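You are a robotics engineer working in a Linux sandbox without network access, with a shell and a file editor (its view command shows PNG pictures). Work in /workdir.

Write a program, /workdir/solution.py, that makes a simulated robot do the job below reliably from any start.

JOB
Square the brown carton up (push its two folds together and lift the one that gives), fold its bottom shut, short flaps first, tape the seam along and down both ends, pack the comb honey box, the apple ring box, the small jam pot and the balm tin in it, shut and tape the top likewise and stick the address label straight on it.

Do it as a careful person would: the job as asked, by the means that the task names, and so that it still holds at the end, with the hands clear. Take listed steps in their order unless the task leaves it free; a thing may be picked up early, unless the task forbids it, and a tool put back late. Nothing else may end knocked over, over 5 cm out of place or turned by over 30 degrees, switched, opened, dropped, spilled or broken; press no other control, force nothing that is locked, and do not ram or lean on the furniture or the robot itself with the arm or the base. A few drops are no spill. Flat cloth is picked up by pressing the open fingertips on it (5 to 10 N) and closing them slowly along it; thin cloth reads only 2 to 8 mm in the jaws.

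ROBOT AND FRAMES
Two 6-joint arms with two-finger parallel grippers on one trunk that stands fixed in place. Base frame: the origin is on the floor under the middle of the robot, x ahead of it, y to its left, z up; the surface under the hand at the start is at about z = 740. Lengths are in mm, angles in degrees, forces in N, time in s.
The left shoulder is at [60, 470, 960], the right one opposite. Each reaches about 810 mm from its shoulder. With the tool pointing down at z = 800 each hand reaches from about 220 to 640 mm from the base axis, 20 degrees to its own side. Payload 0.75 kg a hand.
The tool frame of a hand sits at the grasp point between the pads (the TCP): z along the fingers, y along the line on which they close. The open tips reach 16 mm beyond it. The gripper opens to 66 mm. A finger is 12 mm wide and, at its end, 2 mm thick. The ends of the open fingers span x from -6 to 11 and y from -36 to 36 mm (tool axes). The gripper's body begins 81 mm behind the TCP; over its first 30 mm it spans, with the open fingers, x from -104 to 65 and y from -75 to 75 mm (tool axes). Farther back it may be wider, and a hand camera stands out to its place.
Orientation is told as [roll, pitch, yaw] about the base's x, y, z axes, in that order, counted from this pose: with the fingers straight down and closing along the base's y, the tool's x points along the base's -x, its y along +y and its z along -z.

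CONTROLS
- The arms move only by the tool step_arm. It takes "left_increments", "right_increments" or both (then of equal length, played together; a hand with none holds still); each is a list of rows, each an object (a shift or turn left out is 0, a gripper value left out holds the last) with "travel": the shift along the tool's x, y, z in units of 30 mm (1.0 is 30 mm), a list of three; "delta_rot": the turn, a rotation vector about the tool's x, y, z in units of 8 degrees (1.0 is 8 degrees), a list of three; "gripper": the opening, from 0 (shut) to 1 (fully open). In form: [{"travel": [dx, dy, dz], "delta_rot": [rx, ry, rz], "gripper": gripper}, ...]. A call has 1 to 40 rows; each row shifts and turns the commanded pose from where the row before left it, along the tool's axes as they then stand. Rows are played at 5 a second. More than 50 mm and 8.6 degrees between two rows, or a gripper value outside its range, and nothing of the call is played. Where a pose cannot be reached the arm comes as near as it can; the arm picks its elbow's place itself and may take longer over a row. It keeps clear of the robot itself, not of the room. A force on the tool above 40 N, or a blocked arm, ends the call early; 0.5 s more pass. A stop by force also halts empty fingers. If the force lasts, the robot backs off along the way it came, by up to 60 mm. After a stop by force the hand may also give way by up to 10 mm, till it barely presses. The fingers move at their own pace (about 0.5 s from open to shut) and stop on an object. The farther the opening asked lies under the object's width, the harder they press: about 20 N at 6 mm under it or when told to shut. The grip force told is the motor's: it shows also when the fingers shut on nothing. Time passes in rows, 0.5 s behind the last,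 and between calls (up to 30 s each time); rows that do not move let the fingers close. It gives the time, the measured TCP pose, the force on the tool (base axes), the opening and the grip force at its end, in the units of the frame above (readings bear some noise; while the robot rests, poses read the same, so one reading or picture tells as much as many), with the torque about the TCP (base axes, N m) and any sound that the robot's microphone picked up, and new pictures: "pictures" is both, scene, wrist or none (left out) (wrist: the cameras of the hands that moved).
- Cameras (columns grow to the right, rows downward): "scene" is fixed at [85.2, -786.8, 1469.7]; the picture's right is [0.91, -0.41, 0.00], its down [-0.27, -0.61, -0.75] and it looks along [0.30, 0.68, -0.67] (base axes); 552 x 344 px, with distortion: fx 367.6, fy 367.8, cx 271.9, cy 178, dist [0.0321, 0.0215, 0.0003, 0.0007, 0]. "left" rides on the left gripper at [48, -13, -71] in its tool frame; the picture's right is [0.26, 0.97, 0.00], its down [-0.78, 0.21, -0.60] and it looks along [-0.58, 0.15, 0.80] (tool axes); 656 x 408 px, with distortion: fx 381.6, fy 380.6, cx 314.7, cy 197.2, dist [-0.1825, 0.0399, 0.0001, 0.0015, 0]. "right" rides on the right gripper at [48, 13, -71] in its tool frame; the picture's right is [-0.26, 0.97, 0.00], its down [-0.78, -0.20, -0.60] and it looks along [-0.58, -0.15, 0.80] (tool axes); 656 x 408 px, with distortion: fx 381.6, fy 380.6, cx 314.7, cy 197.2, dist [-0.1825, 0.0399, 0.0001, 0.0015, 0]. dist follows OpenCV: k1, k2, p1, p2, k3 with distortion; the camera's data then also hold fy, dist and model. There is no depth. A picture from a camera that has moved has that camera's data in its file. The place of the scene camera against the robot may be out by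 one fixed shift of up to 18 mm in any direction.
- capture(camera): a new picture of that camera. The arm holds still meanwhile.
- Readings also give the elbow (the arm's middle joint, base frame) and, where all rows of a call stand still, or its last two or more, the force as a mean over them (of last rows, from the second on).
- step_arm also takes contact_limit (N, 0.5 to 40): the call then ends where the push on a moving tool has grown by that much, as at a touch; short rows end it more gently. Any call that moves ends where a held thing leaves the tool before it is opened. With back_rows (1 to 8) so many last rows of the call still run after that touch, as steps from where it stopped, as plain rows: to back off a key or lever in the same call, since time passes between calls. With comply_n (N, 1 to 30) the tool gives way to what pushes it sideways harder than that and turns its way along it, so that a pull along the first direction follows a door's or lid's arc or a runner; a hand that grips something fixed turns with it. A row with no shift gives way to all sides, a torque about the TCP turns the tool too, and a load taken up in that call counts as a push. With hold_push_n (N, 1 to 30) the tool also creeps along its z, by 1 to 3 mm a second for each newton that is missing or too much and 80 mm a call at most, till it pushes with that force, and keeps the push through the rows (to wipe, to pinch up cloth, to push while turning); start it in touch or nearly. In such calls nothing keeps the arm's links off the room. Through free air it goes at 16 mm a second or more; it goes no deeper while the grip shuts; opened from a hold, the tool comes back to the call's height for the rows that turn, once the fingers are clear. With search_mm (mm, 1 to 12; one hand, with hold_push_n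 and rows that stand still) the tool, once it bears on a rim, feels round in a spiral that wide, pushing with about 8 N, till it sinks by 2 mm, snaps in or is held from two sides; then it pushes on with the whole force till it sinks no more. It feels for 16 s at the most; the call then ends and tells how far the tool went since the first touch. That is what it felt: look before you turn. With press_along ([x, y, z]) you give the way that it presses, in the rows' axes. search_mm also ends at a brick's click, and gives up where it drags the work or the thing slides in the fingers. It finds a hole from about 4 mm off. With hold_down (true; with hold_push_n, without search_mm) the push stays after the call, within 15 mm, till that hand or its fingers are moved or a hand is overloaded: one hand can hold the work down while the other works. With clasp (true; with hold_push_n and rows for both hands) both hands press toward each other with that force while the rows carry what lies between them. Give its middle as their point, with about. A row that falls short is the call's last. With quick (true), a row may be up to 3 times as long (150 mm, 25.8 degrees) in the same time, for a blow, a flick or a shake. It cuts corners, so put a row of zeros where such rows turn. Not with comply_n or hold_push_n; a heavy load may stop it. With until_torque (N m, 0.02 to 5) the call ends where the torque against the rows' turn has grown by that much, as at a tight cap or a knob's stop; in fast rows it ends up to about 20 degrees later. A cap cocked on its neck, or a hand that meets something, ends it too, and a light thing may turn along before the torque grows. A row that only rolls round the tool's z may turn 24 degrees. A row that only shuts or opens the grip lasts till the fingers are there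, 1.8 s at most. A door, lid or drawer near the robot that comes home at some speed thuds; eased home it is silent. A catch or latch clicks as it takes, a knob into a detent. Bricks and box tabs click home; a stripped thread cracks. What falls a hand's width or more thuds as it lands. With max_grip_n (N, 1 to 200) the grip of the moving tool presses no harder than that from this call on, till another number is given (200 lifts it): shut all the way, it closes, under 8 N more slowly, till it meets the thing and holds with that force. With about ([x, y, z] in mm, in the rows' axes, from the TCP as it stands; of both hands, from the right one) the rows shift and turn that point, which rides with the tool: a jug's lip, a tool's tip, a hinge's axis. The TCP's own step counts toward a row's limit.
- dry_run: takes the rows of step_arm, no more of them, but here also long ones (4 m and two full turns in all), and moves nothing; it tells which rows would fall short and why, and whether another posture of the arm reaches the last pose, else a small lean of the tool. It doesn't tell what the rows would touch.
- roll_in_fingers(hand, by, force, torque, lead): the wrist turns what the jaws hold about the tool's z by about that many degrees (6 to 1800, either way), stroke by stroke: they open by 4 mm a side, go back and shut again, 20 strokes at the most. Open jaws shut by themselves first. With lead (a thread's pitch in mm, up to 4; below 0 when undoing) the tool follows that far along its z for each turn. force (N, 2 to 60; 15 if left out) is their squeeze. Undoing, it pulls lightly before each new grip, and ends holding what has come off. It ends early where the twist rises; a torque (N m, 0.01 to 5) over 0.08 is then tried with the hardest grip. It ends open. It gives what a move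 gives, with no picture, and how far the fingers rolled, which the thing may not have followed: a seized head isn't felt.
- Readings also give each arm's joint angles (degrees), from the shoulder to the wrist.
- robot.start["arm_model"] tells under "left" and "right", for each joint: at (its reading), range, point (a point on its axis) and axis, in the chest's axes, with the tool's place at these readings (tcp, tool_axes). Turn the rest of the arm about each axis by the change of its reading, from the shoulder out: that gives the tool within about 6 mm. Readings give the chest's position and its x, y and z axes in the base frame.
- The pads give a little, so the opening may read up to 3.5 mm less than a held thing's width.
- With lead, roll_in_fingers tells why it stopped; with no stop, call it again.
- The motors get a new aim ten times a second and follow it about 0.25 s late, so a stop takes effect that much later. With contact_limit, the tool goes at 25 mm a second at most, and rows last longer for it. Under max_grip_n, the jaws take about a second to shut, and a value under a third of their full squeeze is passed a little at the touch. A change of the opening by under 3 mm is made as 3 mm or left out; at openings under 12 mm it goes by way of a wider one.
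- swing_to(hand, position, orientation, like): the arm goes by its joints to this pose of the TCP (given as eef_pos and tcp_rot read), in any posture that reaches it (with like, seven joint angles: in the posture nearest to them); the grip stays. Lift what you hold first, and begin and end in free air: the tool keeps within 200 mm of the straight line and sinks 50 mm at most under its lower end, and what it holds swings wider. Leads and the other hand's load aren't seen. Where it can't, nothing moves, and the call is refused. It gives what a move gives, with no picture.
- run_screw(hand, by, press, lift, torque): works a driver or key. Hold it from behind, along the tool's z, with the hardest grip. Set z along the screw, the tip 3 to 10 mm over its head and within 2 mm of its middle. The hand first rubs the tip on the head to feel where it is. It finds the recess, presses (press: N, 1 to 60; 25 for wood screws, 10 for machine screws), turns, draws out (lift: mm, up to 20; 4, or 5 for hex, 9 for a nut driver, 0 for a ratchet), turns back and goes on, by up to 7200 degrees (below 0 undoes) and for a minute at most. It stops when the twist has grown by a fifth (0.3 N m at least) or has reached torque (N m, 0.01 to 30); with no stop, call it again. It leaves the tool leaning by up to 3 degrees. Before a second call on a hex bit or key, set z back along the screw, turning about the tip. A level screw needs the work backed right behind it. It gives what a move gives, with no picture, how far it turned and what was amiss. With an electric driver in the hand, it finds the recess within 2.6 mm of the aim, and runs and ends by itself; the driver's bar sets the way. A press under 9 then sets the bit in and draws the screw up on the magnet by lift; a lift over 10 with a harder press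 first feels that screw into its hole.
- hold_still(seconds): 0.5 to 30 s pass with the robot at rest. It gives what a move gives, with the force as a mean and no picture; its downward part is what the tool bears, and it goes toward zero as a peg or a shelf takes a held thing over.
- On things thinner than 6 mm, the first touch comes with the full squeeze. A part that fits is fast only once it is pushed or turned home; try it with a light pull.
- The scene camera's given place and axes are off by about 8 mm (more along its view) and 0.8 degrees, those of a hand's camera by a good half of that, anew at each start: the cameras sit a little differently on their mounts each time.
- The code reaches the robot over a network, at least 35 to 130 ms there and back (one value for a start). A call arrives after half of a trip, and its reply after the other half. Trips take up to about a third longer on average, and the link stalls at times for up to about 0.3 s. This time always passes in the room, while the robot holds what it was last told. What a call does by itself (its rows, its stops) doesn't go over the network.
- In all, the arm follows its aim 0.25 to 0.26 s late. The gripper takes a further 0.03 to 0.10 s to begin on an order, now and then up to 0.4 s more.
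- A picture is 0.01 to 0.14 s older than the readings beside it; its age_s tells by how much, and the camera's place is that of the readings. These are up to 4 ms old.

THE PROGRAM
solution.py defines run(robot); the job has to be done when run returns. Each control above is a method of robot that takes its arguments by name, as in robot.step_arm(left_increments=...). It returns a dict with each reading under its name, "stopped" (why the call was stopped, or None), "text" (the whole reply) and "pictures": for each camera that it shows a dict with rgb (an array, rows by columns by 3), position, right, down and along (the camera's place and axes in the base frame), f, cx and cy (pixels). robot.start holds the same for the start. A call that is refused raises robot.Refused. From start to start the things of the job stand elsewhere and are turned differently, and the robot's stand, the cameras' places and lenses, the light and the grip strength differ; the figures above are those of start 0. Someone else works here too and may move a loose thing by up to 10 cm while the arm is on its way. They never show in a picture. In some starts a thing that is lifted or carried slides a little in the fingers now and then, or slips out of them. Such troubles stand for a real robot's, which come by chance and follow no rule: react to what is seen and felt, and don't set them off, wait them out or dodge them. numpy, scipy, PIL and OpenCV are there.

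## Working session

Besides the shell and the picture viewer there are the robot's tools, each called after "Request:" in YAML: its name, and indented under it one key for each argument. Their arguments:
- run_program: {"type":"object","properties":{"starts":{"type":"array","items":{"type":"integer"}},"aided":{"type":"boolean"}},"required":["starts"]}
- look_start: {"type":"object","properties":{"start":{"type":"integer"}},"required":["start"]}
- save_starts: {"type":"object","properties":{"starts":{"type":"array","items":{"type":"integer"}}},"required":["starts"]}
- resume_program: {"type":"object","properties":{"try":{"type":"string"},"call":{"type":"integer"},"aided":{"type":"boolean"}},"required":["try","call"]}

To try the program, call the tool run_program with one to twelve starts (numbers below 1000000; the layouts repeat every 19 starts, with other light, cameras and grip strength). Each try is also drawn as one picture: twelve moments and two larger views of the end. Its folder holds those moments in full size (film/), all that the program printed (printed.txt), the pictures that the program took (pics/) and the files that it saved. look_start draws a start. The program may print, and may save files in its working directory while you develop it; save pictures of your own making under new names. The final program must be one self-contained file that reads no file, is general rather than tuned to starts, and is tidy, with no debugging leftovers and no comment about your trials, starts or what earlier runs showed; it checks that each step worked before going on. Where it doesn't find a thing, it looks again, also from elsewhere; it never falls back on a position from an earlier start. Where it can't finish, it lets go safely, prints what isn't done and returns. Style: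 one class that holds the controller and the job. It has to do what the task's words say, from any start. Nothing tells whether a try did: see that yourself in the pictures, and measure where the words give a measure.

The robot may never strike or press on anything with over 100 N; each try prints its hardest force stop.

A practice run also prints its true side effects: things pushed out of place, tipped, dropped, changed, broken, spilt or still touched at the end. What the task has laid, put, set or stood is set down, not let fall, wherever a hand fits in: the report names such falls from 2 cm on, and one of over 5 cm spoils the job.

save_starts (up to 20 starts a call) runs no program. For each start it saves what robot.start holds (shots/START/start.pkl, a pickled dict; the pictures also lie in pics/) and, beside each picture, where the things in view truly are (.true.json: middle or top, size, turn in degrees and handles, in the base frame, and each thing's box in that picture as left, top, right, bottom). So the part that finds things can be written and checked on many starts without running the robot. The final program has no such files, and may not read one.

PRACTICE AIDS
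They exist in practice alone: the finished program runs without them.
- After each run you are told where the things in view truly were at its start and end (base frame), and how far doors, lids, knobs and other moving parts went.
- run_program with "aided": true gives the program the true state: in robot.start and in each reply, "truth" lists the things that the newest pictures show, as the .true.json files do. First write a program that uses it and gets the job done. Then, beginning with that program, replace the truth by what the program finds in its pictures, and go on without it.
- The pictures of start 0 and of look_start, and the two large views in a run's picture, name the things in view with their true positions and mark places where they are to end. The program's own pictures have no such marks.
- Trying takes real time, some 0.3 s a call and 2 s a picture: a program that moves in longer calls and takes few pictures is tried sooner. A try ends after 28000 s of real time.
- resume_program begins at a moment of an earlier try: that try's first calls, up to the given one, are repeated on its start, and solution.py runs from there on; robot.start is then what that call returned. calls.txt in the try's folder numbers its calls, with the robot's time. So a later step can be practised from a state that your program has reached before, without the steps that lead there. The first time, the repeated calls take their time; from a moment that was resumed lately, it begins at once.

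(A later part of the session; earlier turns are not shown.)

```bash
cd /workdir; ls; wc -l src/*.py; ls dev; cat src/a_head.py src/b_motion.py
```

```text
dev
pics
runs
shots
solution.py
src
start0
v
  160 src/a_head.py
  172 src/b_motion.py
   98 src/c_camera.py
  194 src/d_fit.py
  147 src/e_room.py
   11 src/e_survey.py
   28 src/f_open.py
   58 src/g_stand.py
   59 src/h_flaps.py
   87 src/i_tape.py
   31 src/j_turn.py
  170 src/k_pack.py
   38 src/l_label.py
    0 src/z_tail.py
 1253 total
ba.pkl
base.py
cam.py
core.py
devkit.py
e1.py
e10.py
e11.py
e12.py
e13.py
e14.py
e15.py
e16.py
e17.py
e18.py
e19.py
e2.py
e20.py
e21.py
e22.py
e23.py
e24.py
e25.py
e26.py
e27.py
e28.py
e29.py
e3.py
e30.py
e31.py
e4.py
e5.py
e6.py
e7.py
e8.py
e9.py
ed.py
edge.py
fake.py
fingers.pkl
fit1.py
lay.py
lib.py
lv.py
mk.py
mock.py
mont.py
o.sh
pnp.pkl
probe1.py
rect.py
sv.py
t1.py
t10.py
t11.py
t12.py
t13.py
t14.py
t15.py
t16.py
t17.py
t18.py
t19.py
t2.py
t20.py
t21.py
t22.py
t23.py
t24.py
t25.py
t26.py
t27.py
t28.py
t29.py
t3.py
t30.py
t31.py
t32.py
t33.py
t34.py
t35.py
t36.py
t37.py
t38.py
t39.py
t4.py
t40.py
t41.py
t5.py
t6.py
t7.py
t8.py
t9.py
tl.py
top.py
try.sh
views.py
x.py
z.py
"""Square a carton up, tape its bottom, pack it, tape its top and label it.

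Lengths are in mm and angles in degrees. Poses are true poses in the base frame: the errors of the joint
readings and of the camera mounts are measured on the flat carton first and taken out from then on.
"""
import copy
import re
from types import SimpleNamespace

import cv2
import numpy as np
from scipy.spatial.transform import Rotation

HANDS = ('left', 'right')
X, Y, Z = np.eye(3)
TABLE = 740.
OPEN = 66.
WORK_PLACE, WORK_YAW = (375., -203.), -68.
LYING_PLACE, LYING_YAW = (405., -213.), -80.
LENGTH, WIDTH, FLAP, CARD = 240., 170., 85., 4.
JOINT_RANGE = np.array([[-175, 175], [-104, 70], [2, 178], [-175, 175], [-105, 126], [-175, 175]])
SURVEY = {
    'left': [(39, 21, 55, 11, 113, 28), (40, 10, 89, 18, 94, 23), (23, 47, 66, 79, 89, 50), (35, -7, 129, 95, 52, 33),
             (71, 18, 94, -15, 22, 146), (69, 22, 78, -18, 66, -21), (48, 15, 94, 5, 30, -105), (29, 33, 78, 45, 59, -151),
             (43, 19, 68, 37, 85, 87), (23, 22, 63, 34, 79, 83), (9, 11, 77, 29, 82, 82), (16, -12, 104, 32, 88, 82)],
    'right': [(24, 7, 76, 13, 113, 12), (-5, 3, 92, -11, 105, -19), (-50, 8, 128, 55, 96, 49), (13, 24, 88, 33, 80, 124),
              (40, -3, 106, 2, 91, 9), (-2, 26, 86, 25, 103, -68), (27, 2, 111, 5, 55, -143), (-42, -12, 138, 32, 73, -136),
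              (-46, -6, 97, 22, 108, 44), (-38, 22, 60, 26, 112, 44), (-10, 18, 66, 27, 113, 41), (16, 31, 39, 16, 107, 32)]}
REST = {'left': (45, -5, 90, 0, 80, 0), 'right': (20, -12, 92, 0, 85, 0)}
JOINT_WEIGHT = np.array([1, 1, .8, .4, .5, .25])
GRIPPER_BALLS = [(0, -54, -94, 25), (0, 54, -94, 25), (0, 0, -105, 34), (40, 0, -95, 28), (-80, 0, -106, 29),
                 (-42, 0, -118, 26), (0, 0, -150, 38), (0, 0, -200, 42)]
TOOL_DOWN = np.diag([-1., 1., -1.])
TOOL_IN_WRIST = np.array([[0, 0, 1.], [0, 1, 0], [-1, 0, 0]])
GOODS = {'comb honey box': (85, 56, 30), 'apple ring box': (88, 52, 36), 'small jam pot': (48, 48, 39), 'balm tin': (54, 54, 26)}
LABEL, LABEL_TOP = (114., 76.), 815.
ROLLER = np.array([141.5, -50.5, 0])
GUN_BALLS = [(38, 33, 0, 38), (14, 12, 0, 38), (62, 12, 0, 38), (38, -18, 0, 38), (92, -22, 0, 35), (120, -38, 0, 32), (141, -50, 0, 28),
             (-70, -17, 0, 20), (-105, -17, 0, 20), (-140, -17, 0, 20)]
GUN_GRIP = np.array([-51.5, -17, -5]), TOOL_DOWN @ Rotation.from_euler('y', -36, degrees=True).as_matrix()


def vec(*values):
    return np.array(values, float)


def unit(v):
    return np.asarray(v, float) / np.linalg.norm(v)


def cos(degrees):
    return np.cos(np.radians(degrees))


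def sin(degrees):
    return np.sin(np.radians(degrees))


def turn(axis, degrees):
    """Rotation matrix about a unit axis."""
    return cv2.Rodrigues(np.asarray(axis, float) * np.radians(degrees))[0]


def turn_vector(rotation):
    return np.degrees(Rotation.from_matrix(rotation).as_rotvec())


def frame(z, x=None, y=None):
    """Axes with the given z and an x or y as near to the given one as can be."""
    z = unit(z)
    y = unit(np.cross(z, np.cross(y, z) if x is None else x))
    return np.column_stack([np.cross(y, z), y, z])


def wrap(degrees, period=360.):
    return (degrees + period / 2) % period - period / 2


def shoulder(hand):
    return vec(60, 470 if hand == 'left' else -470, 960)


def forward(hand, q):
    """Tool position and axes for six joint angles."""
    side = -1 if hand == 'left' else 1
    upper = turn(Z, side * q[0]) @ turn(Y, q[1])
    lower = upper @ turn(Y, q[2] - 90)
    wrist = lower @ turn(X, side * q[3]) @ turn(Y, q[4]) @ turn(X, side * q[5])
    return shoulder(hand) + upper @ vec(59.5, 0, 300) + 300 * lower[:, 0] + 200 * wrist[:, 0], wrist @ TOOL_IN_WRIST


def inverse(hand, position, axes, like=None):
    """Joint angles for a tool pose, in the posture nearest to like; None beyond reach."""
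    side = -1 if hand == 'left' else 1
    wrist = position - 200 * axes[:, 2] - shoulder(hand)
    out, span, upper = np.hypot(*wrist[:2]), np.linalg.norm(wrist), np.hypot(59.5, 300)
    if span > upper + 299:
        return None
    heading = np.degrees(np.arctan2(wrist[1], wrist[0]))
    lean = np.arctan2(out, wrist[2]) - np.arccos((upper ** 2 + span ** 2 - 300 ** 2) / (2 * upper * span))
    dip = np.degrees(np.arctan2(upper * np.cos(lean) - wrist[2], out - upper * np.sin(lean)))
    lift = np.degrees(lean - np.arctan2(59.5, 300))
    m = (turn(Z, heading) @ turn(Y, dip)).T @ axes @ TOOL_IN_WRIST.T
    roll, bend, spin = np.degrees([np.arctan2(m[1, 0], -m[2, 0]), np.arccos(np.clip(m[0, 0], -1, 1)),
                                   np.arctan2(m[0, 1], m[0, 2])])
    arm = side * heading, lift, dip + 90 - lift
    postures = [vec(*arm, side * roll, bend, side * spin),
                vec(*arm, wrap(side * roll + 180), -bend, wrap(side * spin + 180))]
    return postures[0] if like is None else min(postures, key=lambda q: np.abs(q - like).sum())


def joint_margin(q):
    return -np.inf if q is None else np.minimum(q - JOINT_RANGE[:, 0], JOINT_RANGE[:, 1] - q).min()


def block(xs, ys, zs):
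    """The corners of a box."""
    return np.array([(x, y, z) for x in xs for y in ys for z in zs], float)


def blend(first, second, share):
    """Axes that lie part of the way between two others."""
    return first @ turn(turn_vector(first.T @ second), share)


def pointing(heading, pitch, roll=0.):
    """Tool axes that point along a heading and dip by pitch; without roll the jaws lie level and the camera hangs below."""
    return turn(Z, heading) @ turn(Y, pitch) @ TOOL_IN_WRIST @ turn(Z, roll)


def ski(point, normal, heading, opening, overlap):
    """The pose that lays the fingers' flat side on a point, facing against normal, with the ends overlap past it."""
    along = turn(Z, heading) @ X
    axes = frame(along - Z * (along @ normal) / normal[2], x=-normal) @ turn(Y, 11.5)
    return tip(point, axes, opening, (8 + .2 * overlap, 0, 17 - overlap))


def tip(point, axes, opening=None, at=(3, 0, 17)):
    """The pose that puts a spot of the tool, by default the fingers' ends, at a point."""
    return point - axes @ vec(*at), axes, opening


class CartonJob:
    """The controller of both arms and the job that they do."""

    def __init__(self, robot):
        self.robot = robot
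        self.reading = dict(robot.start)
        self.offset = {hand: np.zeros(6) for hand in HANDS}
        self.mount_error = {name: np.zeros(6) for name in HANDS + ('scene',)}
        self.balance = {name: np.ones(3) for name in self.mount_error}
        self.stand = self.boxes([block((-300, 150), (-620, 620), (700, 805)), block((-160, -40), (-60, 60), (800, 1800))])
        self.load = {hand: [] for hand in HANDS}
        self.mount, self.things, self.goods, self.in_hand, self.rehearsal = {}, {}, {}, None, None
        self.aim, self.goal, self.drift, self.trim = {}, {}, {}, {}
        for hand in HANDS:
            self.restart_aim(hand)
            position, axes = self.read_pose(hand)
            picture = robot.start['pictures'][hand]
            self.mount[hand] = axes.T @ (picture['position'] - position), axes.T @ self.picture_axes(picture)

    # ---------------------------------------------------------------- moving the arms

    def read_pose(self, hand):
        axes = Rotation.from_euler('xyz', self.reading[hand + '_tcp_rot'], degrees=True).as_matrix() @ TOOL_DOWN
        return vec(*self.reading[hand + '_eef_pos']), axes

    def read_joints(self, hand):
        rounded = vec(*self.reading[hand + '_joint angles'])[[0, 1, 3, 4, 5, 6]]
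        fine = inverse(hand, *self.read_pose(hand), rounded)
        return rounded if fine is None or np.abs(fine - rounded).max() > .2 else (fine + rounded) / 2

    def pose(self, hand):
        """Where the tool truly is."""
        return forward(hand, self.read_joints(hand) + self.offset[hand])

    def goal_pose(self, hand):
        return forward(hand, self.goal[hand] + self.offset[hand])

    def force(self, hand):
        return vec(*self.reading[hand + '_ft_force'])

    def opening(self, hand):
        return self.reading[hand + '_grip_width']

    def restart_aim(self, hand):
        """The robot's commanded pose is the measured one, as it is after a stop."""
        self.aim[hand] = self.read_pose(hand)
        self.goal[hand] = self.read_joints(hand)
        self.drift[hand] = np.zeros(6)
        self.trim[hand] = np.zeros(6)

    def anchor(self, hand):
        """Tell the arm to stay where it is."""
        self.restart_aim(hand)
        self.command(hand, *forward(hand, self.goal[hand] + self.lead(hand, self.goal[hand], 0)))

    def command(self, hand, position, axes):
        """Give an arm its commanded pose as an absolute one, so that it is known again after a stop."""
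        angles = Rotation.from_matrix(axes @ TOOL_DOWN).as_euler('xyz', degrees=True)
        try:
            self.reading.update(self.robot.swing_to(hand=hand, position=position.tolist(), orientation=angles.tolist(),
                                                    like=self.reading[hand + '_joint angles']))
            self.aim[hand] = position, axes
        except self.robot.Refused:
            self.restart_aim(hand)

    def lead(self, hand, q, drift):
        """How far the command has to be ahead of the joints to make up for their sag and friction."""
        position, axes = forward(hand, q)
        reach = np.hypot(*(position - 130 * axes[:, 2] - shoulder(hand))[:2])
        ahead = vec(.17, .2 + .0019 * reach, .42, .28, .26, .25) * drift - vec(0, .0026 * reach, .55, -.1, -.1, 0)
        if hand == 'right' and self.in_hand:
            weight = (30 * X - self.in_hand[0]) @ self.in_hand[1]
            heights = [(p + r @ weight)[2] for p, r in (forward(hand, q + nudge) for nudge in np.eye(6))]
            ahead += vec(0, .06, .05, .27, .2, .2) * (heights - (position + axes @ weight)[2])
        return ahead

    def play(self, tracks, pictures='none', **options):
        """Play rows of (joint goal, opening) for one or both hands, leading sag and friction. True if not stopped."""
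        if self.rehearsal:
            return self.rehearse_rows(tracks)
        aims = {hand: [] for hand in tracks}
        for hand, track in tracks.items():
            goal, drift, trim = self.goal[hand], self.drift[hand], self.trim[hand]
            for q, opening in track:
                drift = np.clip(drift + (q - goal) / .25, -1, 1)
                trim = trim * np.exp(-np.abs(q - goal).max() / 25)
                goal = q
                aims[hand].append((*forward(hand, q + trim + self.lead(hand, q, drift)), opening, (goal, drift, trim)))
        rows = []
        last = {hand: self.aim[hand] for hand in tracks}
        for step in zip(*aims.values()):
            step = dict(zip(aims, step))
            shift = {hand: step[hand][0] - last[hand][0] for hand in step}
            swing = {hand: turn_vector(last[hand][1].T @ step[hand][1]) for hand in step}
            parts = int(max(max(np.linalg.norm(shift[hand]) / 49, np.linalg.norm(swing[hand]) / 8.5) for hand in step)) + 1
            for _ in range(parts):
                rows.append({})
                for hand, (_, _, opening, state) in step.items():
                    position, axes = last[hand]
                    row = {'travel': (axes.T @ shift[hand] / parts / 30).tolist(), 'delta_rot': (swing[hand] / parts / 8).tolist()}
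                    if opening is not None:
                        row['gripper'] = float(opening / OPEN)
                    last[hand] = position + shift[hand] / parts, axes @ turn(swing[hand], 1 / parts)
                    rows[-1][hand] = row, last[hand], state
        while rows:
            increments = {hand + '_increments': [row[hand][0] for row in rows[:40]] for hand in tracks}
            self.reading.update(self.robot.step_arm(pictures='none' if rows[40:] else pictures, **increments, **options))
            slipped = re.search(r'row (\d+).*held thing', self.reading['stopped'] or '')
            if not slipped and (self.reading['stopped'] or 'out of reach' in self.reading['text']):
                for hand in HANDS if self.reading['stopped'] else tracks:
                    self.anchor(hand)
                return False
            played = max(1, min(int(slipped[1]) if slipped else 40, len(rows)))
            for hand in tracks:
                _, self.aim[hand], (self.goal[hand], self.drift[hand], self.trim[hand]) = rows[played - 1][hand]
            for hand in HANDS if slipped else ():
                self.command(hand, *self.aim[hand])
            rows = rows[played:]
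        return True

    def eased(self, hand, track, rest):
        """A track that slows down before its end and then rests."""
        before, (last, opening) = track[-2][0] if len(track) > 1 else self.goal[hand], track[-1]
        return track[:-1] + [(before + share * (last - before), opening) for share in (.6, .88)] + track[-1:] * (1 + rest)

    def move(self, left=None, right=None, speed=150., spin=36., rest=0, **options):
        """Move in straight lines through waypoints (position, axes[, opening]); both hands keep in step."""
        ways = {hand: way if isinstance(way, list) else [way] for hand, way in zip(HANDS, (left, right)) if way is not None}
        tracks = {hand: [] for hand in ways}
        here = {hand: self.goal_pose(hand) for hand in ways}
        for index in range(max(map(len, ways.values()))):
            legs = {}
            for hand, way in ways.items():
                position, axes, opening = (*way[min(index, len(way) - 1)], None)[:3]
                position = here[hand][0] if position is None else position
                axes = here[hand][1] if axes is None else axes
                legs[hand] = position - here[hand][0], turn_vector(here[hand][1].T @ axes), opening
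            count = int(5 * max(max(np.linalg.norm(shift) / speed, np.linalg.norm(swing) / spin)
                                for shift, swing, _ in legs.values()) - 1e-6) + 1
            for hand, (shift, swing, opening) in legs.items():
                position, axes = here[hand]
                for share in np.arange(1, count + 1) / count:
                    here[hand] = position + share * shift, axes @ turn(swing, share)
                    before = (tracks[hand][-1][0] if tracks[hand] else self.goal[hand]) + self.offset[hand]
                    q = inverse(hand, *here[hand], before)
                    if joint_margin(q) < 0 or np.abs(q - before).max() > 70:
                        raise RuntimeError(f'the {hand} arm cannot reach {here[hand][0].round()}')
                    tracks[hand].append((q - self.offset[hand], opening))
        return self.play({hand: self.eased(hand, track, rest) for hand, track in tracks.items()}, **options)

    def move_both(self, pairs, **options):
        return self.move(*map(list, zip(*pairs)), **options)

    def shift(self, hand, by, opening=None, **options):
        return self.move(**{hand: (self.goal_pose(hand)[0] + by, None, opening)}, **options)

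    def grip(self, hand, opening, **options):
        return self.play({hand: [(self.goal[hand], opening)] * 5}, **options)

    def move_joints(self, left=None, right=None, opening=None, rest=0, speed=220., **options):
        """Move by the joints through lists of true joint angles."""
        ways = {hand: np.atleast_2d(way) - self.offset[hand] for hand, way in zip(HANDS, (left, right)) if way is not None}
        tracks = {hand: [] for hand in ways}
        here = {hand: self.goal[hand] for hand in ways}
        for index in range(max(map(len, ways.values()))):
            legs = {hand: way[min(index, len(way) - 1)] - here[hand] for hand, way in ways.items()}
            count = 1
            for hand, leg in legs.items():
                poses = [forward(hand, here[hand] + leg * share) for share in np.linspace(0, 1, 11)]
                for (p0, r0), (p1, r1) in zip(poses, poses[1:]):
                    count = max(count, int(50 * np.linalg.norm(p1 - p0) / speed) + 1,
                                int(50 * np.linalg.norm(turn_vector(r0.T @ r1)) / 40) + 1, int(np.abs(leg).max() / 14) + 1)
            for hand, leg in legs.items():
                tracks[hand] += [(here[hand] + leg * share, opening) for share in np.arange(1, count + 1) / count]
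                here[hand] = here[hand] + leg
        return self.play({hand: self.eased(hand, track, rest) for hand, track in tracks.items()}, **options)

    def settle(self, *hands, tolerance=1.5):
        """Trim the commands till the tools rest within tolerance of their goals."""
        for _ in range(3):
            off = [hand for hand in hands if np.linalg.norm(self.pose(hand)[0] - self.goal_pose(hand)[0]) > tolerance]
            if not off or self.rehearsal:
                return
            for hand in off:
                error = self.goal[hand] - self.read_joints(hand)
                error[np.abs(error) < vec(.08, .08, .1, .3, .3, .6)] = 0
                sliding = self.drift[hand] * np.sign(error) > .9
                self.trim[hand] = self.trim[hand] + .8 * error * sliding
                self.drift[hand] = np.where(error == 0, self.drift[hand], np.sign(error))
            self.play({hand: [(self.goal[hand], None)] * 3 for hand in off})
```

```bash
cd /workdir; cat src/c_camera.py src/d_fit.py
```

```text
    # ---------------------------------------------------------------- cameras

    @staticmethod
    def picture_axes(picture):
        u, _, vt = np.linalg.svd(np.column_stack([picture['right'], picture['down'], picture['along']]))
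        return u @ vt

    def look(self, *names):
        """New shots from the named cameras, with the arms at rest."""
        hands = [name for name in names if name in HANDS]
        if hands:
            self.play({hand: [(self.goal[hand], None)] for hand in hands}, pictures='both' if 'scene' in names else 'wrist')
        else:
            self.reading.update(self.robot.capture(camera='scene'))
        return [self.shot(name) for name in names]

    def shot(self, name):
        """The newest picture of a camera, with what is needed to place it."""
        return self.develop(name, self.reading['pictures'][name], {hand: self.read_joints(hand) for hand in HANDS},
                            {hand: self.opening(hand) for hand in HANDS})

    def develop(self, name, picture, joints, openings):
        """Take the lens distortion out of a picture and work out its colours."""
        height, width = picture['rgb'].shape[:2]
        size = (width, height) if name == 'scene' else (width + 100, height + 60)
        shot = SimpleNamespace(name=name, joints=joints, openings=openings, focal=picture['f'], middle=vec(*size) / 2,
                               given=(vec(*picture['position']), self.picture_axes(picture)))
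        lens = np.array([[picture['f'], 0, picture['cx']], [0, picture['fy'], picture['cy']], [0, 0, 1]])
        pinhole = np.array([[shot.focal, 0, shot.middle[0]], [0, shot.focal, shot.middle[1]], [0, 0, 1]])
        columns, rows = cv2.initUndistortRectifyMap(lens, vec(*picture['dist']), None, pinhole, size, cv2.CV_32FC1)
        shot.inside = (columns > 1) & (columns < width - 2) & (rows > 1) & (rows < height - 2)
        shot.raw = cv2.GaussianBlur(cv2.remap(picture['rgb'].astype(np.float32), columns, rows, cv2.INTER_LINEAR), (0, 0), .6)
        self.tint(self.place(shot))
        shot.seen = self.unhidden(shot)
        return shot

    def tint(self, shot):
        """Take the camera's colour cast out of a shot."""
        shot.rgb = shot.raw * self.balance[shot.name].astype(np.float32)
        red, green, blue = cv2.split(shot.rgb)
        shot.light = (red + green + blue) / 3
        shot.warm = (red - blue) / (red + blue + 20)
        shot.green = (2 * green - red - blue) / (2 * green + red + blue + 40)

    def balance_colours(self, shots):
        """Set a camera's gains so that the table, the bluest large area before the robot, always has the same hue."""
        grid = np.stack(np.meshgrid(np.arange(260, 560, 6.), np.arange(-550, 300, 6.), [TABLE]), axis=-1)[:, :, 0]
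        colours = np.vstack([self.sample(shot.raw, self.project(shot, grid))[self.sample(shot.seen, self.project(shot, grid)) > .99]
                             for shot in shots])
        colours = colours[(colours.mean(axis=1) > 50) & (colours.max(axis=1) < 250)]
        if len(colours) > 300:
            colours = colours[np.argsort(colours[:, 0] / colours[:, 2])]
            table = np.median(colours[len(colours) // 20:len(colours) // 3], axis=0)
            self.balance[shots[0].name] = np.clip(vec(.87, 1, 1.14) * table[1] / table, .85, 1.15)
        for shot in shots:
            self.tint(shot)

    def place(self, shot):
        """Give a shot its camera's true place."""
        error = self.mount_error[shot.name]
        if shot.name == 'scene':
            shot.eye, shot.axes = shot.given[0] + error[:3], turn(error[3:], 1) @ shot.given[1]
        else:
            position, axes = forward(shot.name, shot.joints[shot.name] + self.offset[shot.name])
            shot.eye = position + axes @ (self.mount[shot.name][0] + error[:3])
            shot.axes = axes @ turn(error[3:], 1) @ self.mount[shot.name][1]
        return shot

    @staticmethod
    def project(shot, points):
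        local = (points - shot.eye) @ shot.axes
        return shot.middle + shot.focal * local[..., :2] / np.maximum(local[..., 2:], 5)

    @staticmethod
    def on_plane(shot, pixels, point, normal=Z):
        """Where the rays through these pixels meet a plane."""
        flat = (np.asarray(pixels, float) - shot.middle) / shot.focal
        rays = np.concatenate([flat, np.ones_like(flat[..., :1])], axis=-1) @ shot.axes.T
        return shot.eye + rays * ((point - shot.eye) @ normal / (rays @ normal))[..., None]

    @staticmethod
    def sample(image, pixels):
        pixels = pixels.astype(np.float32)
        return cv2.remap(image.astype(np.float32), pixels[..., 0], pixels[..., 1], cv2.INTER_LINEAR)

    def outline(self, shot, solids):
        """The pixels that convex solids cover."""
        mask = np.zeros(shot.light.shape, np.uint8)
        for solid in solids:
            depth = (solid - shot.eye) @ shot.axes[:, 2] - 12
            front, behind = solid[depth > 0], solid[depth <= 0]
            if len(front):
                share = depth[depth > 0, None] / (depth[depth > 0, None] - depth[None, depth <= 0])
                cut = (front[:, None] + share[..., None] * (behind[None] - front[:, None])).reshape(-1, 3)
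                pixels = self.project(shot, np.vstack([front, cut]))
                cv2.fillConvexPoly(mask, cv2.convexHull(np.round(pixels * 4).astype(np.int32)), 1, shift=2)
        return mask

    # ---------------------------------------------------------------- fitting shapes to pictures

    def hand_solids(self, hand, joints, opening):
        """The two fingers and the body of a gripper."""
        position, axes = forward(hand, joints + self.offset[hand])
        finger = np.vstack([block((-3, 8), (0, 2), [18.5]), block((-26, 21), (0, 30), [-45]), block((-26, 21), (0, 30), [-66])])
        solids = [(finger + Y * opening / 2) * (1, side, 1) for side in (-1, 1)]
        solids += [block((-27, 27), (-76, 76), (-66, -100)), block((-104, 65), (-32, 32), (-70, -140)), block((-32, 32), (-32, 32), (-100, -240))]
        return [position + solid @ axes.T for solid in solids]

    def unhidden(self, shot, margin=9):
        """The pixels of a shot that no gripper covers."""
        solids = []
        for hand in HANDS:
            parts = self.hand_solids(hand, shot.joints[hand], shot.openings[hand])
            solids += parts[:2] if hand == shot.name else parts
        hidden = self.outline(shot, solids)
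        return shot.inside & (cv2.distanceTransform(1 - hidden, cv2.DIST_L2, 3) > (3 if shot.name == 'scene' else margin))

    def rim_samples(self, shot, solids, spacing):
        """Spots along the joint outline of convex solids, as pairs of corners, shares between them and outward normals."""
        covered = self.outline(shot, solids)
        spots, base = [], 0
        for solid in solids:
            pixels = self.project(shot, solid)
            depth = (solid - shot.eye) @ shot.axes[:, 2]
            ring = cv2.convexHull(pixels.astype(np.float32), returnPoints=False).ravel()
            for a, b in zip(ring, np.roll(ring, -1)):
                along = pixels[b] - pixels[a]
                length = np.linalg.norm(along)
                if length > 2 and min(depth[a], depth[b]) > 20:
                    count = int(min(length, 600) / spacing) + 1
                    spots += [(base + a, base + b, (i + .5) / count, along[1] / length, -along[0] / length) for i in range(count)]
            base += len(solid)
        spots = np.array(spots).reshape(-1, 5)
        if not len(spots):
            return spots
        outside = self.spot_pixels(shot, np.vstack(solids), spots) + 3.5 * spots[:, 3:]
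        return spots[(self.sample(1 - covered, outside[None])[0] > .9)]

    def spot_pixels(self, shot, corners, spots):
        first, second = corners[spots[:, 0].astype(int)], corners[spots[:, 1].astype(int)]
        return self.project(shot, first + spots[:, 2:3] * (second - first))

    def match_rim(self, shot, solids, paint, reach, spacing=9.):
        """Find, along the normals of the outline, where the painted region truly ends."""
        inner, outer, contrast = paint
        spots = self.rim_samples(shot, solids, spacing)
        if not len(spots):
            return spots, np.zeros((0, 2)), 0
        pixels = self.spot_pixels(shot, np.vstack(solids), spots)
        steps = np.arange(-reach - 4, reach + 4.1, .5)
        line = pixels[:, None] + steps[:, None] * spots[:, None, 3:]
        inner, outer, contrast, seen = (self.sample(image, line) for image in (inner, outer, contrast, shot.seen))

        def shifted(rows, by):
            return rows[:, 8 + by:rows.shape[1] - 8 + by]

        strength = np.abs(shifted(contrast, -2) - shifted(contrast, 2))
        fits = (shifted(inner, -7) > .5) & (shifted(outer, 7) > .5) & (np.minimum(shifted(seen, -8), shifted(seen, 8)) > .99)
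        best = np.argmax(strength * fits * np.exp(-.5 * (steps[8:-8] / reach) ** 2), axis=1)
        index = np.arange(len(spots))
        best = np.clip(best, 1, strength.shape[1] - 2)
        before, peak, after = (strength[index, best + k] for k in (-1, 0, 1))
        found = steps[8:-8][best] + .5 * np.clip(.5 * (before - after) / np.minimum(before - 2 * peak + after, -1e-6), -1, 1)
        good = fits[index, best] & (peak > 6)
        return spots[good], (pixels + found[:, None] * spots[:, 3:])[good], int((seen[:, len(steps) // 2] > .99).sum())

    def fit(self, shots, build, start, spread, paint, reaches=(20, 10, 5, 3), spacing=9.):
        """Adjust the numbers of a shape till its outline lies on the edges in the shots.

        build turns the numbers into solids; spread tells how far each may stray from start. Gives the numbers,
        the count of outline spots that agree and the count of those in view.
        """
        numbers, start, spread = np.array(start, float), np.array(start, float), np.array(spread, float)
        paints = [paint(shot) for shot in shots]
        agree = in_view = 0
        for reach in reaches:
            solids = build(numbers)
            matches = [self.match_rim(shot, solids, colours, reach, spacing) for shot, colours in zip(shots, paints)]
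            in_view = sum(count for _, _, count in matches)

            def misses(values):
                corners = np.vstack(build(values))
                return np.concatenate([((self.spot_pixels(shot, corners, spots) - pixels) * spots[:, 3:]).sum(axis=1)
                                       for shot, (spots, pixels, _) in zip(shots, matches)])

            miss = misses(numbers)
            slopes = np.column_stack([(misses(numbers + .01 * nudge) - miss) / .01 for nudge in np.eye(len(numbers))])
            step = np.zeros(len(numbers))
            for scale in (reach / 2, reach / 3, reach / 5, reach / 6, reach / 6):
                weight = 1 / (1 + ((miss + slopes @ step) / max(scale, .7)) ** 2) / max(2, reach / 2) ** 2
                step = -np.linalg.solve(slopes.T @ (slopes * weight[:, None]) + np.diag(spread ** -2),
                                        slopes.T @ (weight * miss) + (numbers - start) / spread ** 2)
            numbers += step
            agree = int((np.abs(miss + slopes @ step) < 2).sum())
        build(numbers)
        return numbers, agree, in_view

    # ---------------------------------------------------------------- the carton's shape

    @staticmethod
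    def carton_solids(middle, axes, square=90., flaps=np.zeros((2, 4))):
        """Walls and flaps. The carton's x runs left to right, y bottom to top, z from its front wall to its back wall.

        flaps holds the bottom's and the top's angles in the order front, right, back, left.
        """
        side = WIDTH * vec(cos(square), 0, sin(square))
        left, right = -(LENGTH * X + side) / 2, (LENGTH * X - side) / 2
        ring = [left, right, right + side, left + side, left]
        solids = []
        for wall, (a, b) in enumerate(zip(ring, ring[1:])):
            half, along = np.linalg.norm(b - a) / 2, unit(b - a)
            out = vec(along[2], 0, -along[0])
            height = 47. if wall % 2 else 51.
            centre = (a + b + CARD * out) / 2
            solids.append(centre + block((-half, half), (-height, height), (-CARD / 2, CARD / 2)) @ [along, Y, out])
            for end, angle in zip((-Y, Y), np.radians(flaps[:, wall])):
                away, face = end * np.cos(angle) - out * np.sin(angle), out * np.cos(angle) + end * np.sin(angle)
                solids.append(centre + height * end + block((3 - half, half - 3), (0, FLAP), (-CARD / 2, CARD / 2)) @ [along, away, face])
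        return [middle + solid @ axes.T for solid in solids]

    def lying_carton(self, x, y, yaw, square=2., flaps=np.zeros((2, 4))):
        middle = vec(x, y, TABLE + 3.5) + turn(Z, yaw) @ vec(cos(square), 0, sin(square)) * WIDTH / 2
        return self.carton_solids(middle, turn(Z, yaw), square, flaps)

    @staticmethod
    def card_on_table(shot):
        return (shot.warm > .11) & (shot.warm < .55), shot.warm < -.07, shot.rgb[..., 0] - shot.rgb[..., 2]

    def find_flat_carton(self, shots):
        """A rough place and turn of the flat carton: where the most card and the least table fall inside its outline."""
        xs, ys = np.arange(0, 900, 6.), np.arange(-800, 500, 6.)
        grid = np.stack(np.meshgrid(xs, ys, [TABLE + 10], indexing='ij'), axis=-1)[:, :, 0]
        votes, weights = 0., 0.
        for shot in shots:
            card, table, _ = self.card_on_table(shot)
            pixels = self.project(shot, grid)
            nearness = (400 / np.linalg.norm(grid - shot.eye, axis=2)) ** 2 * ((grid - shot.eye) @ shot.axes[:, 2] > 50)
            votes = votes + nearness * self.sample((card * 1. - table) * shot.seen, pixels)
            weights = weights + nearness * self.sample((card | table) * shot.seen, pixels)
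        votes = (votes / (weights + .3)).astype(np.float32)
        cells = np.stack(np.meshgrid(*[np.arange(-50, 51) * 6.] * 2, indexing='ij'), axis=-1)
        best = -np.inf, None
        for yaw in range(-170, -9, 3):
            beyond = (np.abs(cells @ turn(Z, yaw)[:2, :2]) - ((LENGTH + WIDTH) / 2, 135)).max(axis=2)
            score = cv2.filter2D(votes, -1, ((beyond < 0) - .7 * ((beyond >= 0) & (beyond < 35))).astype(np.float32), borderType=cv2.BORDER_CONSTANT)
            i, j = np.unravel_index(score.argmax(), score.shape)
            if score[i, j] > best[0]:
                best = score[i, j], vec(*(vec(xs[i], ys[j]) - turn(Z, yaw)[:2, 0] * WIDTH / 2), yaw)
        return best[1]

    def fit_mount(self, shots):
        """Place a hand camera on its gripper by the outline of the open fingers, which is the same in all its shots."""
        hand, fingers = shots[0].name, SimpleNamespace(**vars(shots[0]))
        fingers.light = np.sort([shot.raw.max(axis=2) for shot in shots], axis=0)[-2]
        rows, columns = np.indices(fingers.light.shape)
        fingers.seen = fingers.inside & (rows < 330) & (np.abs(columns - fingers.middle[0]) < 255)
        tip = np.vstack([block((-2, 7.9), (0, 1.8), [17]), block((-17.7, 16.9), (4.2, 20.5), [-27])]) + Y * OPEN / 2

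        def build(error):
            fingers.eye, fingers.axes = self.mount[hand][0] + error[:3], turn(error[3:], 1) @ self.mount[hand][1]
            return [tip, tip * (1, -1, 1)]

        error, agree, in_view = self.fit([fingers], build, np.zeros(6), [5] * 3 + [.3] * 3,
                                         lambda shot: (shot.light < 125, shot.light > 135, shot.light), (45, 30, 18, 12, 8, 5, 3), 3.)
        return (error, [.8] * 3 + [.4] * 3) if agree > .6 * in_view else (np.zeros(6), [4.] * 3 + [.4] * 3)

    def calibrate(self, shots):
        """Fit the joint offsets and camera mounts together with the flat carton. Gives its place, or None."""
        def build(numbers):
            for index, hand in enumerate(HANDS):
                self.offset[hand], self.mount_error[hand] = numbers[3 + 12 * index:][:12].reshape(2, 6).copy()
            self.mount_error['scene'] = numbers[27:].copy()
            for shot in shots:
                self.place(shot)
            return self.lying_carton(*numbers[:3])

        start, spread = [], [100, 100, 20]
        for name in self.balance:
            own = [shot for shot in shots if shot.name == name]
            self.balance_colours(own)
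            if name in HANDS:
                self.mount_error[name], doubt = self.fit_mount(own)
                start += [0] * 6 + list(self.mount_error[name])
                spread += [2.] * 6 + doubt
        for shot in shots:
            shot.seen = self.unhidden(self.place(shot))
        start = np.r_[self.find_flat_carton(shots), start, np.zeros(6)]
        numbers, agree, in_view = self.fit(shots, build, start, spread + [12.] * 3 + [.8] * 3, self.card_on_table,
                                           (60, 45, 30, 20, 12, 8, 5, 3, 3))
        self.quality = agree, in_view
        return numbers[:3] if agree > 400 and agree > .5 * in_view else None
```

```bash
cd /workdir; cat src/e_room.py src/e_survey.py src/f_open.py
```

```text
    # ---------------------------------------------------------------- keeping clear of things

    def arm_balls(self, hand, q, opening):
        """Balls (x, y, z, radius) that cover an arm: its fingers (the first eight), the rest of it, and its load."""
        position, axes = forward(hand, q)
        balls = [(3, side * (opening / 2 + out), z, radius) for side in (-1, 1)
                 for out, z, radius in ((2, 11, 7), (5, -8, 12), (11, -32, 19), (12, -60, 22))]
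        balls = np.array(balls + GRIPPER_BALLS + self.load[hand], float)
        balls[:, :3] = position + balls[:, :3] @ axes.T
        elbow = shoulder(hand) + turn(Z, (-1 if hand == 'left' else 1) * q[0]) @ turn(Y, q[1]) @ vec(59.5, 0, 300)
        forearm = np.linspace(position - 200 * axes[:, 2], elbow, 6)[1:]
        return np.vstack([balls[:16], np.column_stack([forearm, np.full(5, 40.)]), balls[16:]])

    @staticmethod
    def boxes(solids):
        """Middles, axes and half sizes of boxes that are given by their corners."""
        solids = np.array(solids).reshape(-1, 8, 3)
        edges = (solids[:, [4, 2, 1]] - solids[:, :1]).transpose(0, 2, 1)
        sizes = np.linalg.norm(edges, axis=1)
        return solids.mean(axis=1), edges / sizes[:, None], sizes / 2

    @staticmethod
    def gap(balls, boxes):
        """The least distance between balls and boxes."""
        middles, axes, halves = boxes
        beyond = np.abs((balls[None, :, :3] - middles[:, None]) @ axes) - halves[:, None]
        return (np.linalg.norm(np.maximum(beyond, 0), axis=2) + np.minimum(beyond.max(axis=2), 0) - balls[:, 3]).min(initial=np.inf)

    def obstacles(self, *leave_out):
        return self.boxes([solid for name, solids in self.things.items() if name not in leave_out for solid in solids])

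    def room(self, q, balls, obstacles, other=None):
        """The least room, in mm or degrees, to the joints' ends, the robot's stand, the table, things and the other arm."""
        least = min(joint_margin(q) - 3, q[2] - 22, q[4] - 10, self.gap(balls, self.stand) - 38, self.gap(balls, obstacles),
                    (balls[8:21, 2] - balls[8:21, 3]).min() - TABLE - 5)
        if other is not None:
            apart = np.linalg.norm(balls[:, None, :3] - other[None, :, :3], axis=2) - balls[:, 3:] - other[:, 3]
            least = min(least, apart[:21, :21].min() - 20, apart.min() - 10)
        return least

    def leeway(self, left=None, right=None, touch=()):
        """The least room along poses (position, axes[, opening]). The fingers and their load may touch the named things."""
        ways = {hand: way if isinstance(way, list) else [way] for hand, way in zip(HANDS, (left, right)) if way is not None}
        others, touched = self.obstacles(*touch), self.obstacles(*(set(self.things) - set(touch)))
        least, before = np.inf, {}
        for index in range(max(map(len, ways.values()))):
            other = None
            for hand, way in ways.items():
                position, axes, opening = (*way[min(index, len(way) - 1)], None)[:3]
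                q = inverse(hand, position, axes)
                if q is None or np.abs(q - before.get(hand, q)).max() > 100:
                    return -1000. + index
                balls = self.arm_balls(hand, q, self.opening(hand) if opening is None else opening)
                least = min(least, self.room(q, balls, others, other), self.gap(balls[8:21], touched))
                before[hand], other = q, balls
        return least

    def rehearse_rows(self, tracks):
        """Follow rows in thought alone, and note the least room that each arm has on them."""
        obstacles, least = self.obstacles(*self.rehearsal.touch), dict.fromkeys(tracks, np.inf)
        for step in list(zip(*tracks.values()))[::-2][::-1]:
            for hand, (q, opening) in zip(tracks, step):
                self.goal[hand] = q
                self.reading[hand + '_grip_width'] = self.opening(hand) if opening is None else opening
            joints = {hand: self.goal[hand] + self.offset[hand] for hand in HANDS}
            balls = {hand: self.arm_balls(hand, joints[hand], self.opening(hand)) for hand in HANDS}
            for hand in tracks:
                least[hand] = min(least[hand], self.room(joints[hand], balls[hand], obstacles, balls[HANDS[hand == 'left']]))
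        self.rehearsal.rooms += least.values()
        return True

    def rehearse(self, action, style, touch):
        """Go through an action on a copy of the job that moves nothing. Gives how cramped it is and its least room."""
        twin = copy.copy(self)
        twin.goal, twin.things, twin.goods, twin.load, twin.reading = map(dict, (self.goal, self.things, self.goods, self.load, self.reading))
        twin.rehearsal = SimpleNamespace(touch=touch, rooms=[])
        try:
            getattr(twin, action.__name__)(*style)
        except RuntimeError:
            return 1e9 - len(twin.rehearsal.rooms), -np.inf
        return np.exp(-np.maximum(twin.rehearsal.rooms, -40) / 3).sum(), min(twin.rehearsal.rooms)

    def best_style(self, action, *choices, touch=('carton',)):
        """The values that leave an action the most room, one from each list of choices; earlier ones are preferred."""
        known = {}

        def cost(picks):
            if picks not in known:
                known[picks] = self.rehearse(action, [row[pick] for row, pick in zip(choices, picks)], touch)
            return known[picks][0] + .02 * sum(picks)

        picks = (0,) * len(choices)
        for index in list(range(len(choices))) * 3:
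            picks = min((picks[:index] + (pick,) + picks[index + 1:] for pick in range(len(choices[index]))), key=cost)
        return known[picks][1], [row[pick] for row, pick in zip(choices, picks)]

    def perform(self, action, *choices, **options):
        """Do an action in the style that leaves it the most room."""
        room, style = self.best_style(action, *choices, **options)
        if room < -8:
            raise RuntimeError('there is no room to ' + action.__name__.replace('_', ' '))
        return action(*style)

    def travel(self, hand, position, axes, opening=None, **options):
        """Take an arm through free air to a pose, by the shortest of many ways that keeps clear of everything."""
        start, goal = self.goal[hand] + self.offset[hand], inverse(hand, position, axes)
        if joint_margin(goal) < 0:
            raise RuntimeError(f'the {hand} arm cannot reach {position.round()}')
        if self.rehearsal:
            return self.play({hand: [(goal - self.offset[hand], opening)]})
        width = max(self.opening(hand), opening or 0)
        partner = HANDS[hand == 'left']
        other = self.arm_balls(partner, self.goal[partner] + self.offset[partner], self.opening(partner))
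        obstacles, legs = self.obstacles(), {}

        def room(q):
            balls = self.arm_balls(hand, q, width)
            return min(self.room(q, balls, obstacles, other), (balls[:, 2] - balls[:, 3]).min() - TABLE)

        def leg(a, b):
            key = a.tobytes(), b.tobytes()
            if key not in legs:
                steps = np.linspace(a, b, int(np.abs((b - a) * JOINT_WEIGHT).max() / 2.5) + 3)
                legs[key] = min(room(q) - min(12, ends + 1.5 * min(np.abs(q - start).max(), np.abs(q - goal).max())) for q in steps)
            return legs[key]

        def detours(q):
            place, turned = forward(hand, q)
            home = unit((shoulder(hand) - place) * (1, 1, 0))
            shifts = [Z * 50, Z * 120, Z * 190, -60 * turned[:, 2], Z * 90 - 70 * turned[:, 2], Z * 70 + home * 90, Z * 150 + home * 130]
            return [[]] + [[q] for q in (inverse(hand, place + shift, turned) for shift in shifts) if joint_margin(q) > 3]

        ends = min(room(start), room(goal)) - 2
        ways = [[start, *first, *middle, *last, goal] for first in detours(start) for last in detours(goal)
                for middle in ([], [vec(*REST[hand])], [np.r_[REST[hand][:3], (start + goal)[3:] / 2]])]
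        ways.sort(key=lambda way: np.abs(np.diff(way, axis=0) * JOINT_WEIGHT).sum() + 5 * len(way))
        for shortfall in (0, -6):
            for way in ways:
                if all(leg(a, b) >= shortfall for a, b in zip(way, way[1:])):
                    return self.move_joints(**{hand: way[1:]}, opening=opening, **options)
        raise RuntimeError(f'the {hand} arm finds no free way to {position.round()}')

    def park(self, *hands):
        for hand in hands:
            if np.abs(self.goal[hand] + self.offset[hand] - REST[hand]).max() > 3:
                self.travel(hand, *forward(hand, REST[hand]))

    # ---------------------------------------------------------------- looking the table over

    def survey(self):
        """Look at the table from many sides. Gives the shots."""
        shots = []
        for index, (left, right) in enumerate(zip(SURVEY['left'], SURVEY['right'])):
            scene = index in (1, 7)
            self.move_joints(left, right, opening=OPEN, rest=2, pictures='both' if scene else 'wrist')
            shots += [self.shot(name) for name in HANDS + ('scene',) * scene]
        return shots

    # ---------------------------------------------------------------- opening the flat carton

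    def open_carton(self, left_shift, right_shift):
        """Push the two folds together, the left one held down, and lift the right one over in an arc."""
        x, y, yaw = self.flat
        along, across = turn(Z, yaw).T[:2]

        def at(side, out, up, lean):
            axes, shift = frame(along * side * sin(lean) - Z * cos(lean), x=along * side), left_shift if side > 0 else right_shift
            opening = 40 if abs(shift) > 70 else max(16, min(50, 88 - 2 * abs(shift)))
            return tip(vec(x, y, TABLE + up) + out * along + shift * across, axes, opening, (8, 0, 17))

        def arc(angle):
            early = max(0, 1 - angle / 60)
            return at(1, 6 * early - 118, 1, 19.5), at(-1, 120 + 170 * cos(angle) + 3.6 * sin(angle) - 13 * early, 170 * sin(angle) - 4, 5 - 1.5 * early)

        for hand, pose in zip(HANDS, (at(1, -128, 90, 19.5), at(-1, 300, 90, 3.5))):
            self.travel(hand, *pose)
        self.move(at(1, -128, 25, 19.5), at(-1, 300, 25, 3.5), rest=1)
        self.settle(*HANDS)
        self.move(at(1, -128, 1, 19.5), at(-1, 300, 2, 3.5), speed=40)
        self.settle(*HANDS, tolerance=1)
        self.move(at(1, -113, 1, 19.5), at(-1, 278, 2, 3.5), speed=20)
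        self.move_both([arc(angle) for angle in (6, 12, 18, 24)], speed=25)
        self.move_both([arc(angle) for angle in (32, 45, 60, 75, 90, 100)], speed=40, rest=3)
        self.move((self.goal_pose('left')[0] + 30 * Z - 22 * along, None), (self.goal_pose('right')[0] + 50 * Z + 15 * along, None), speed=40)
        self.move((self.goal_pose('left')[0] + 130 * Z - 40 * along, None), (self.goal_pose('right')[0] + 60 * Z + 60 * along, None))
```

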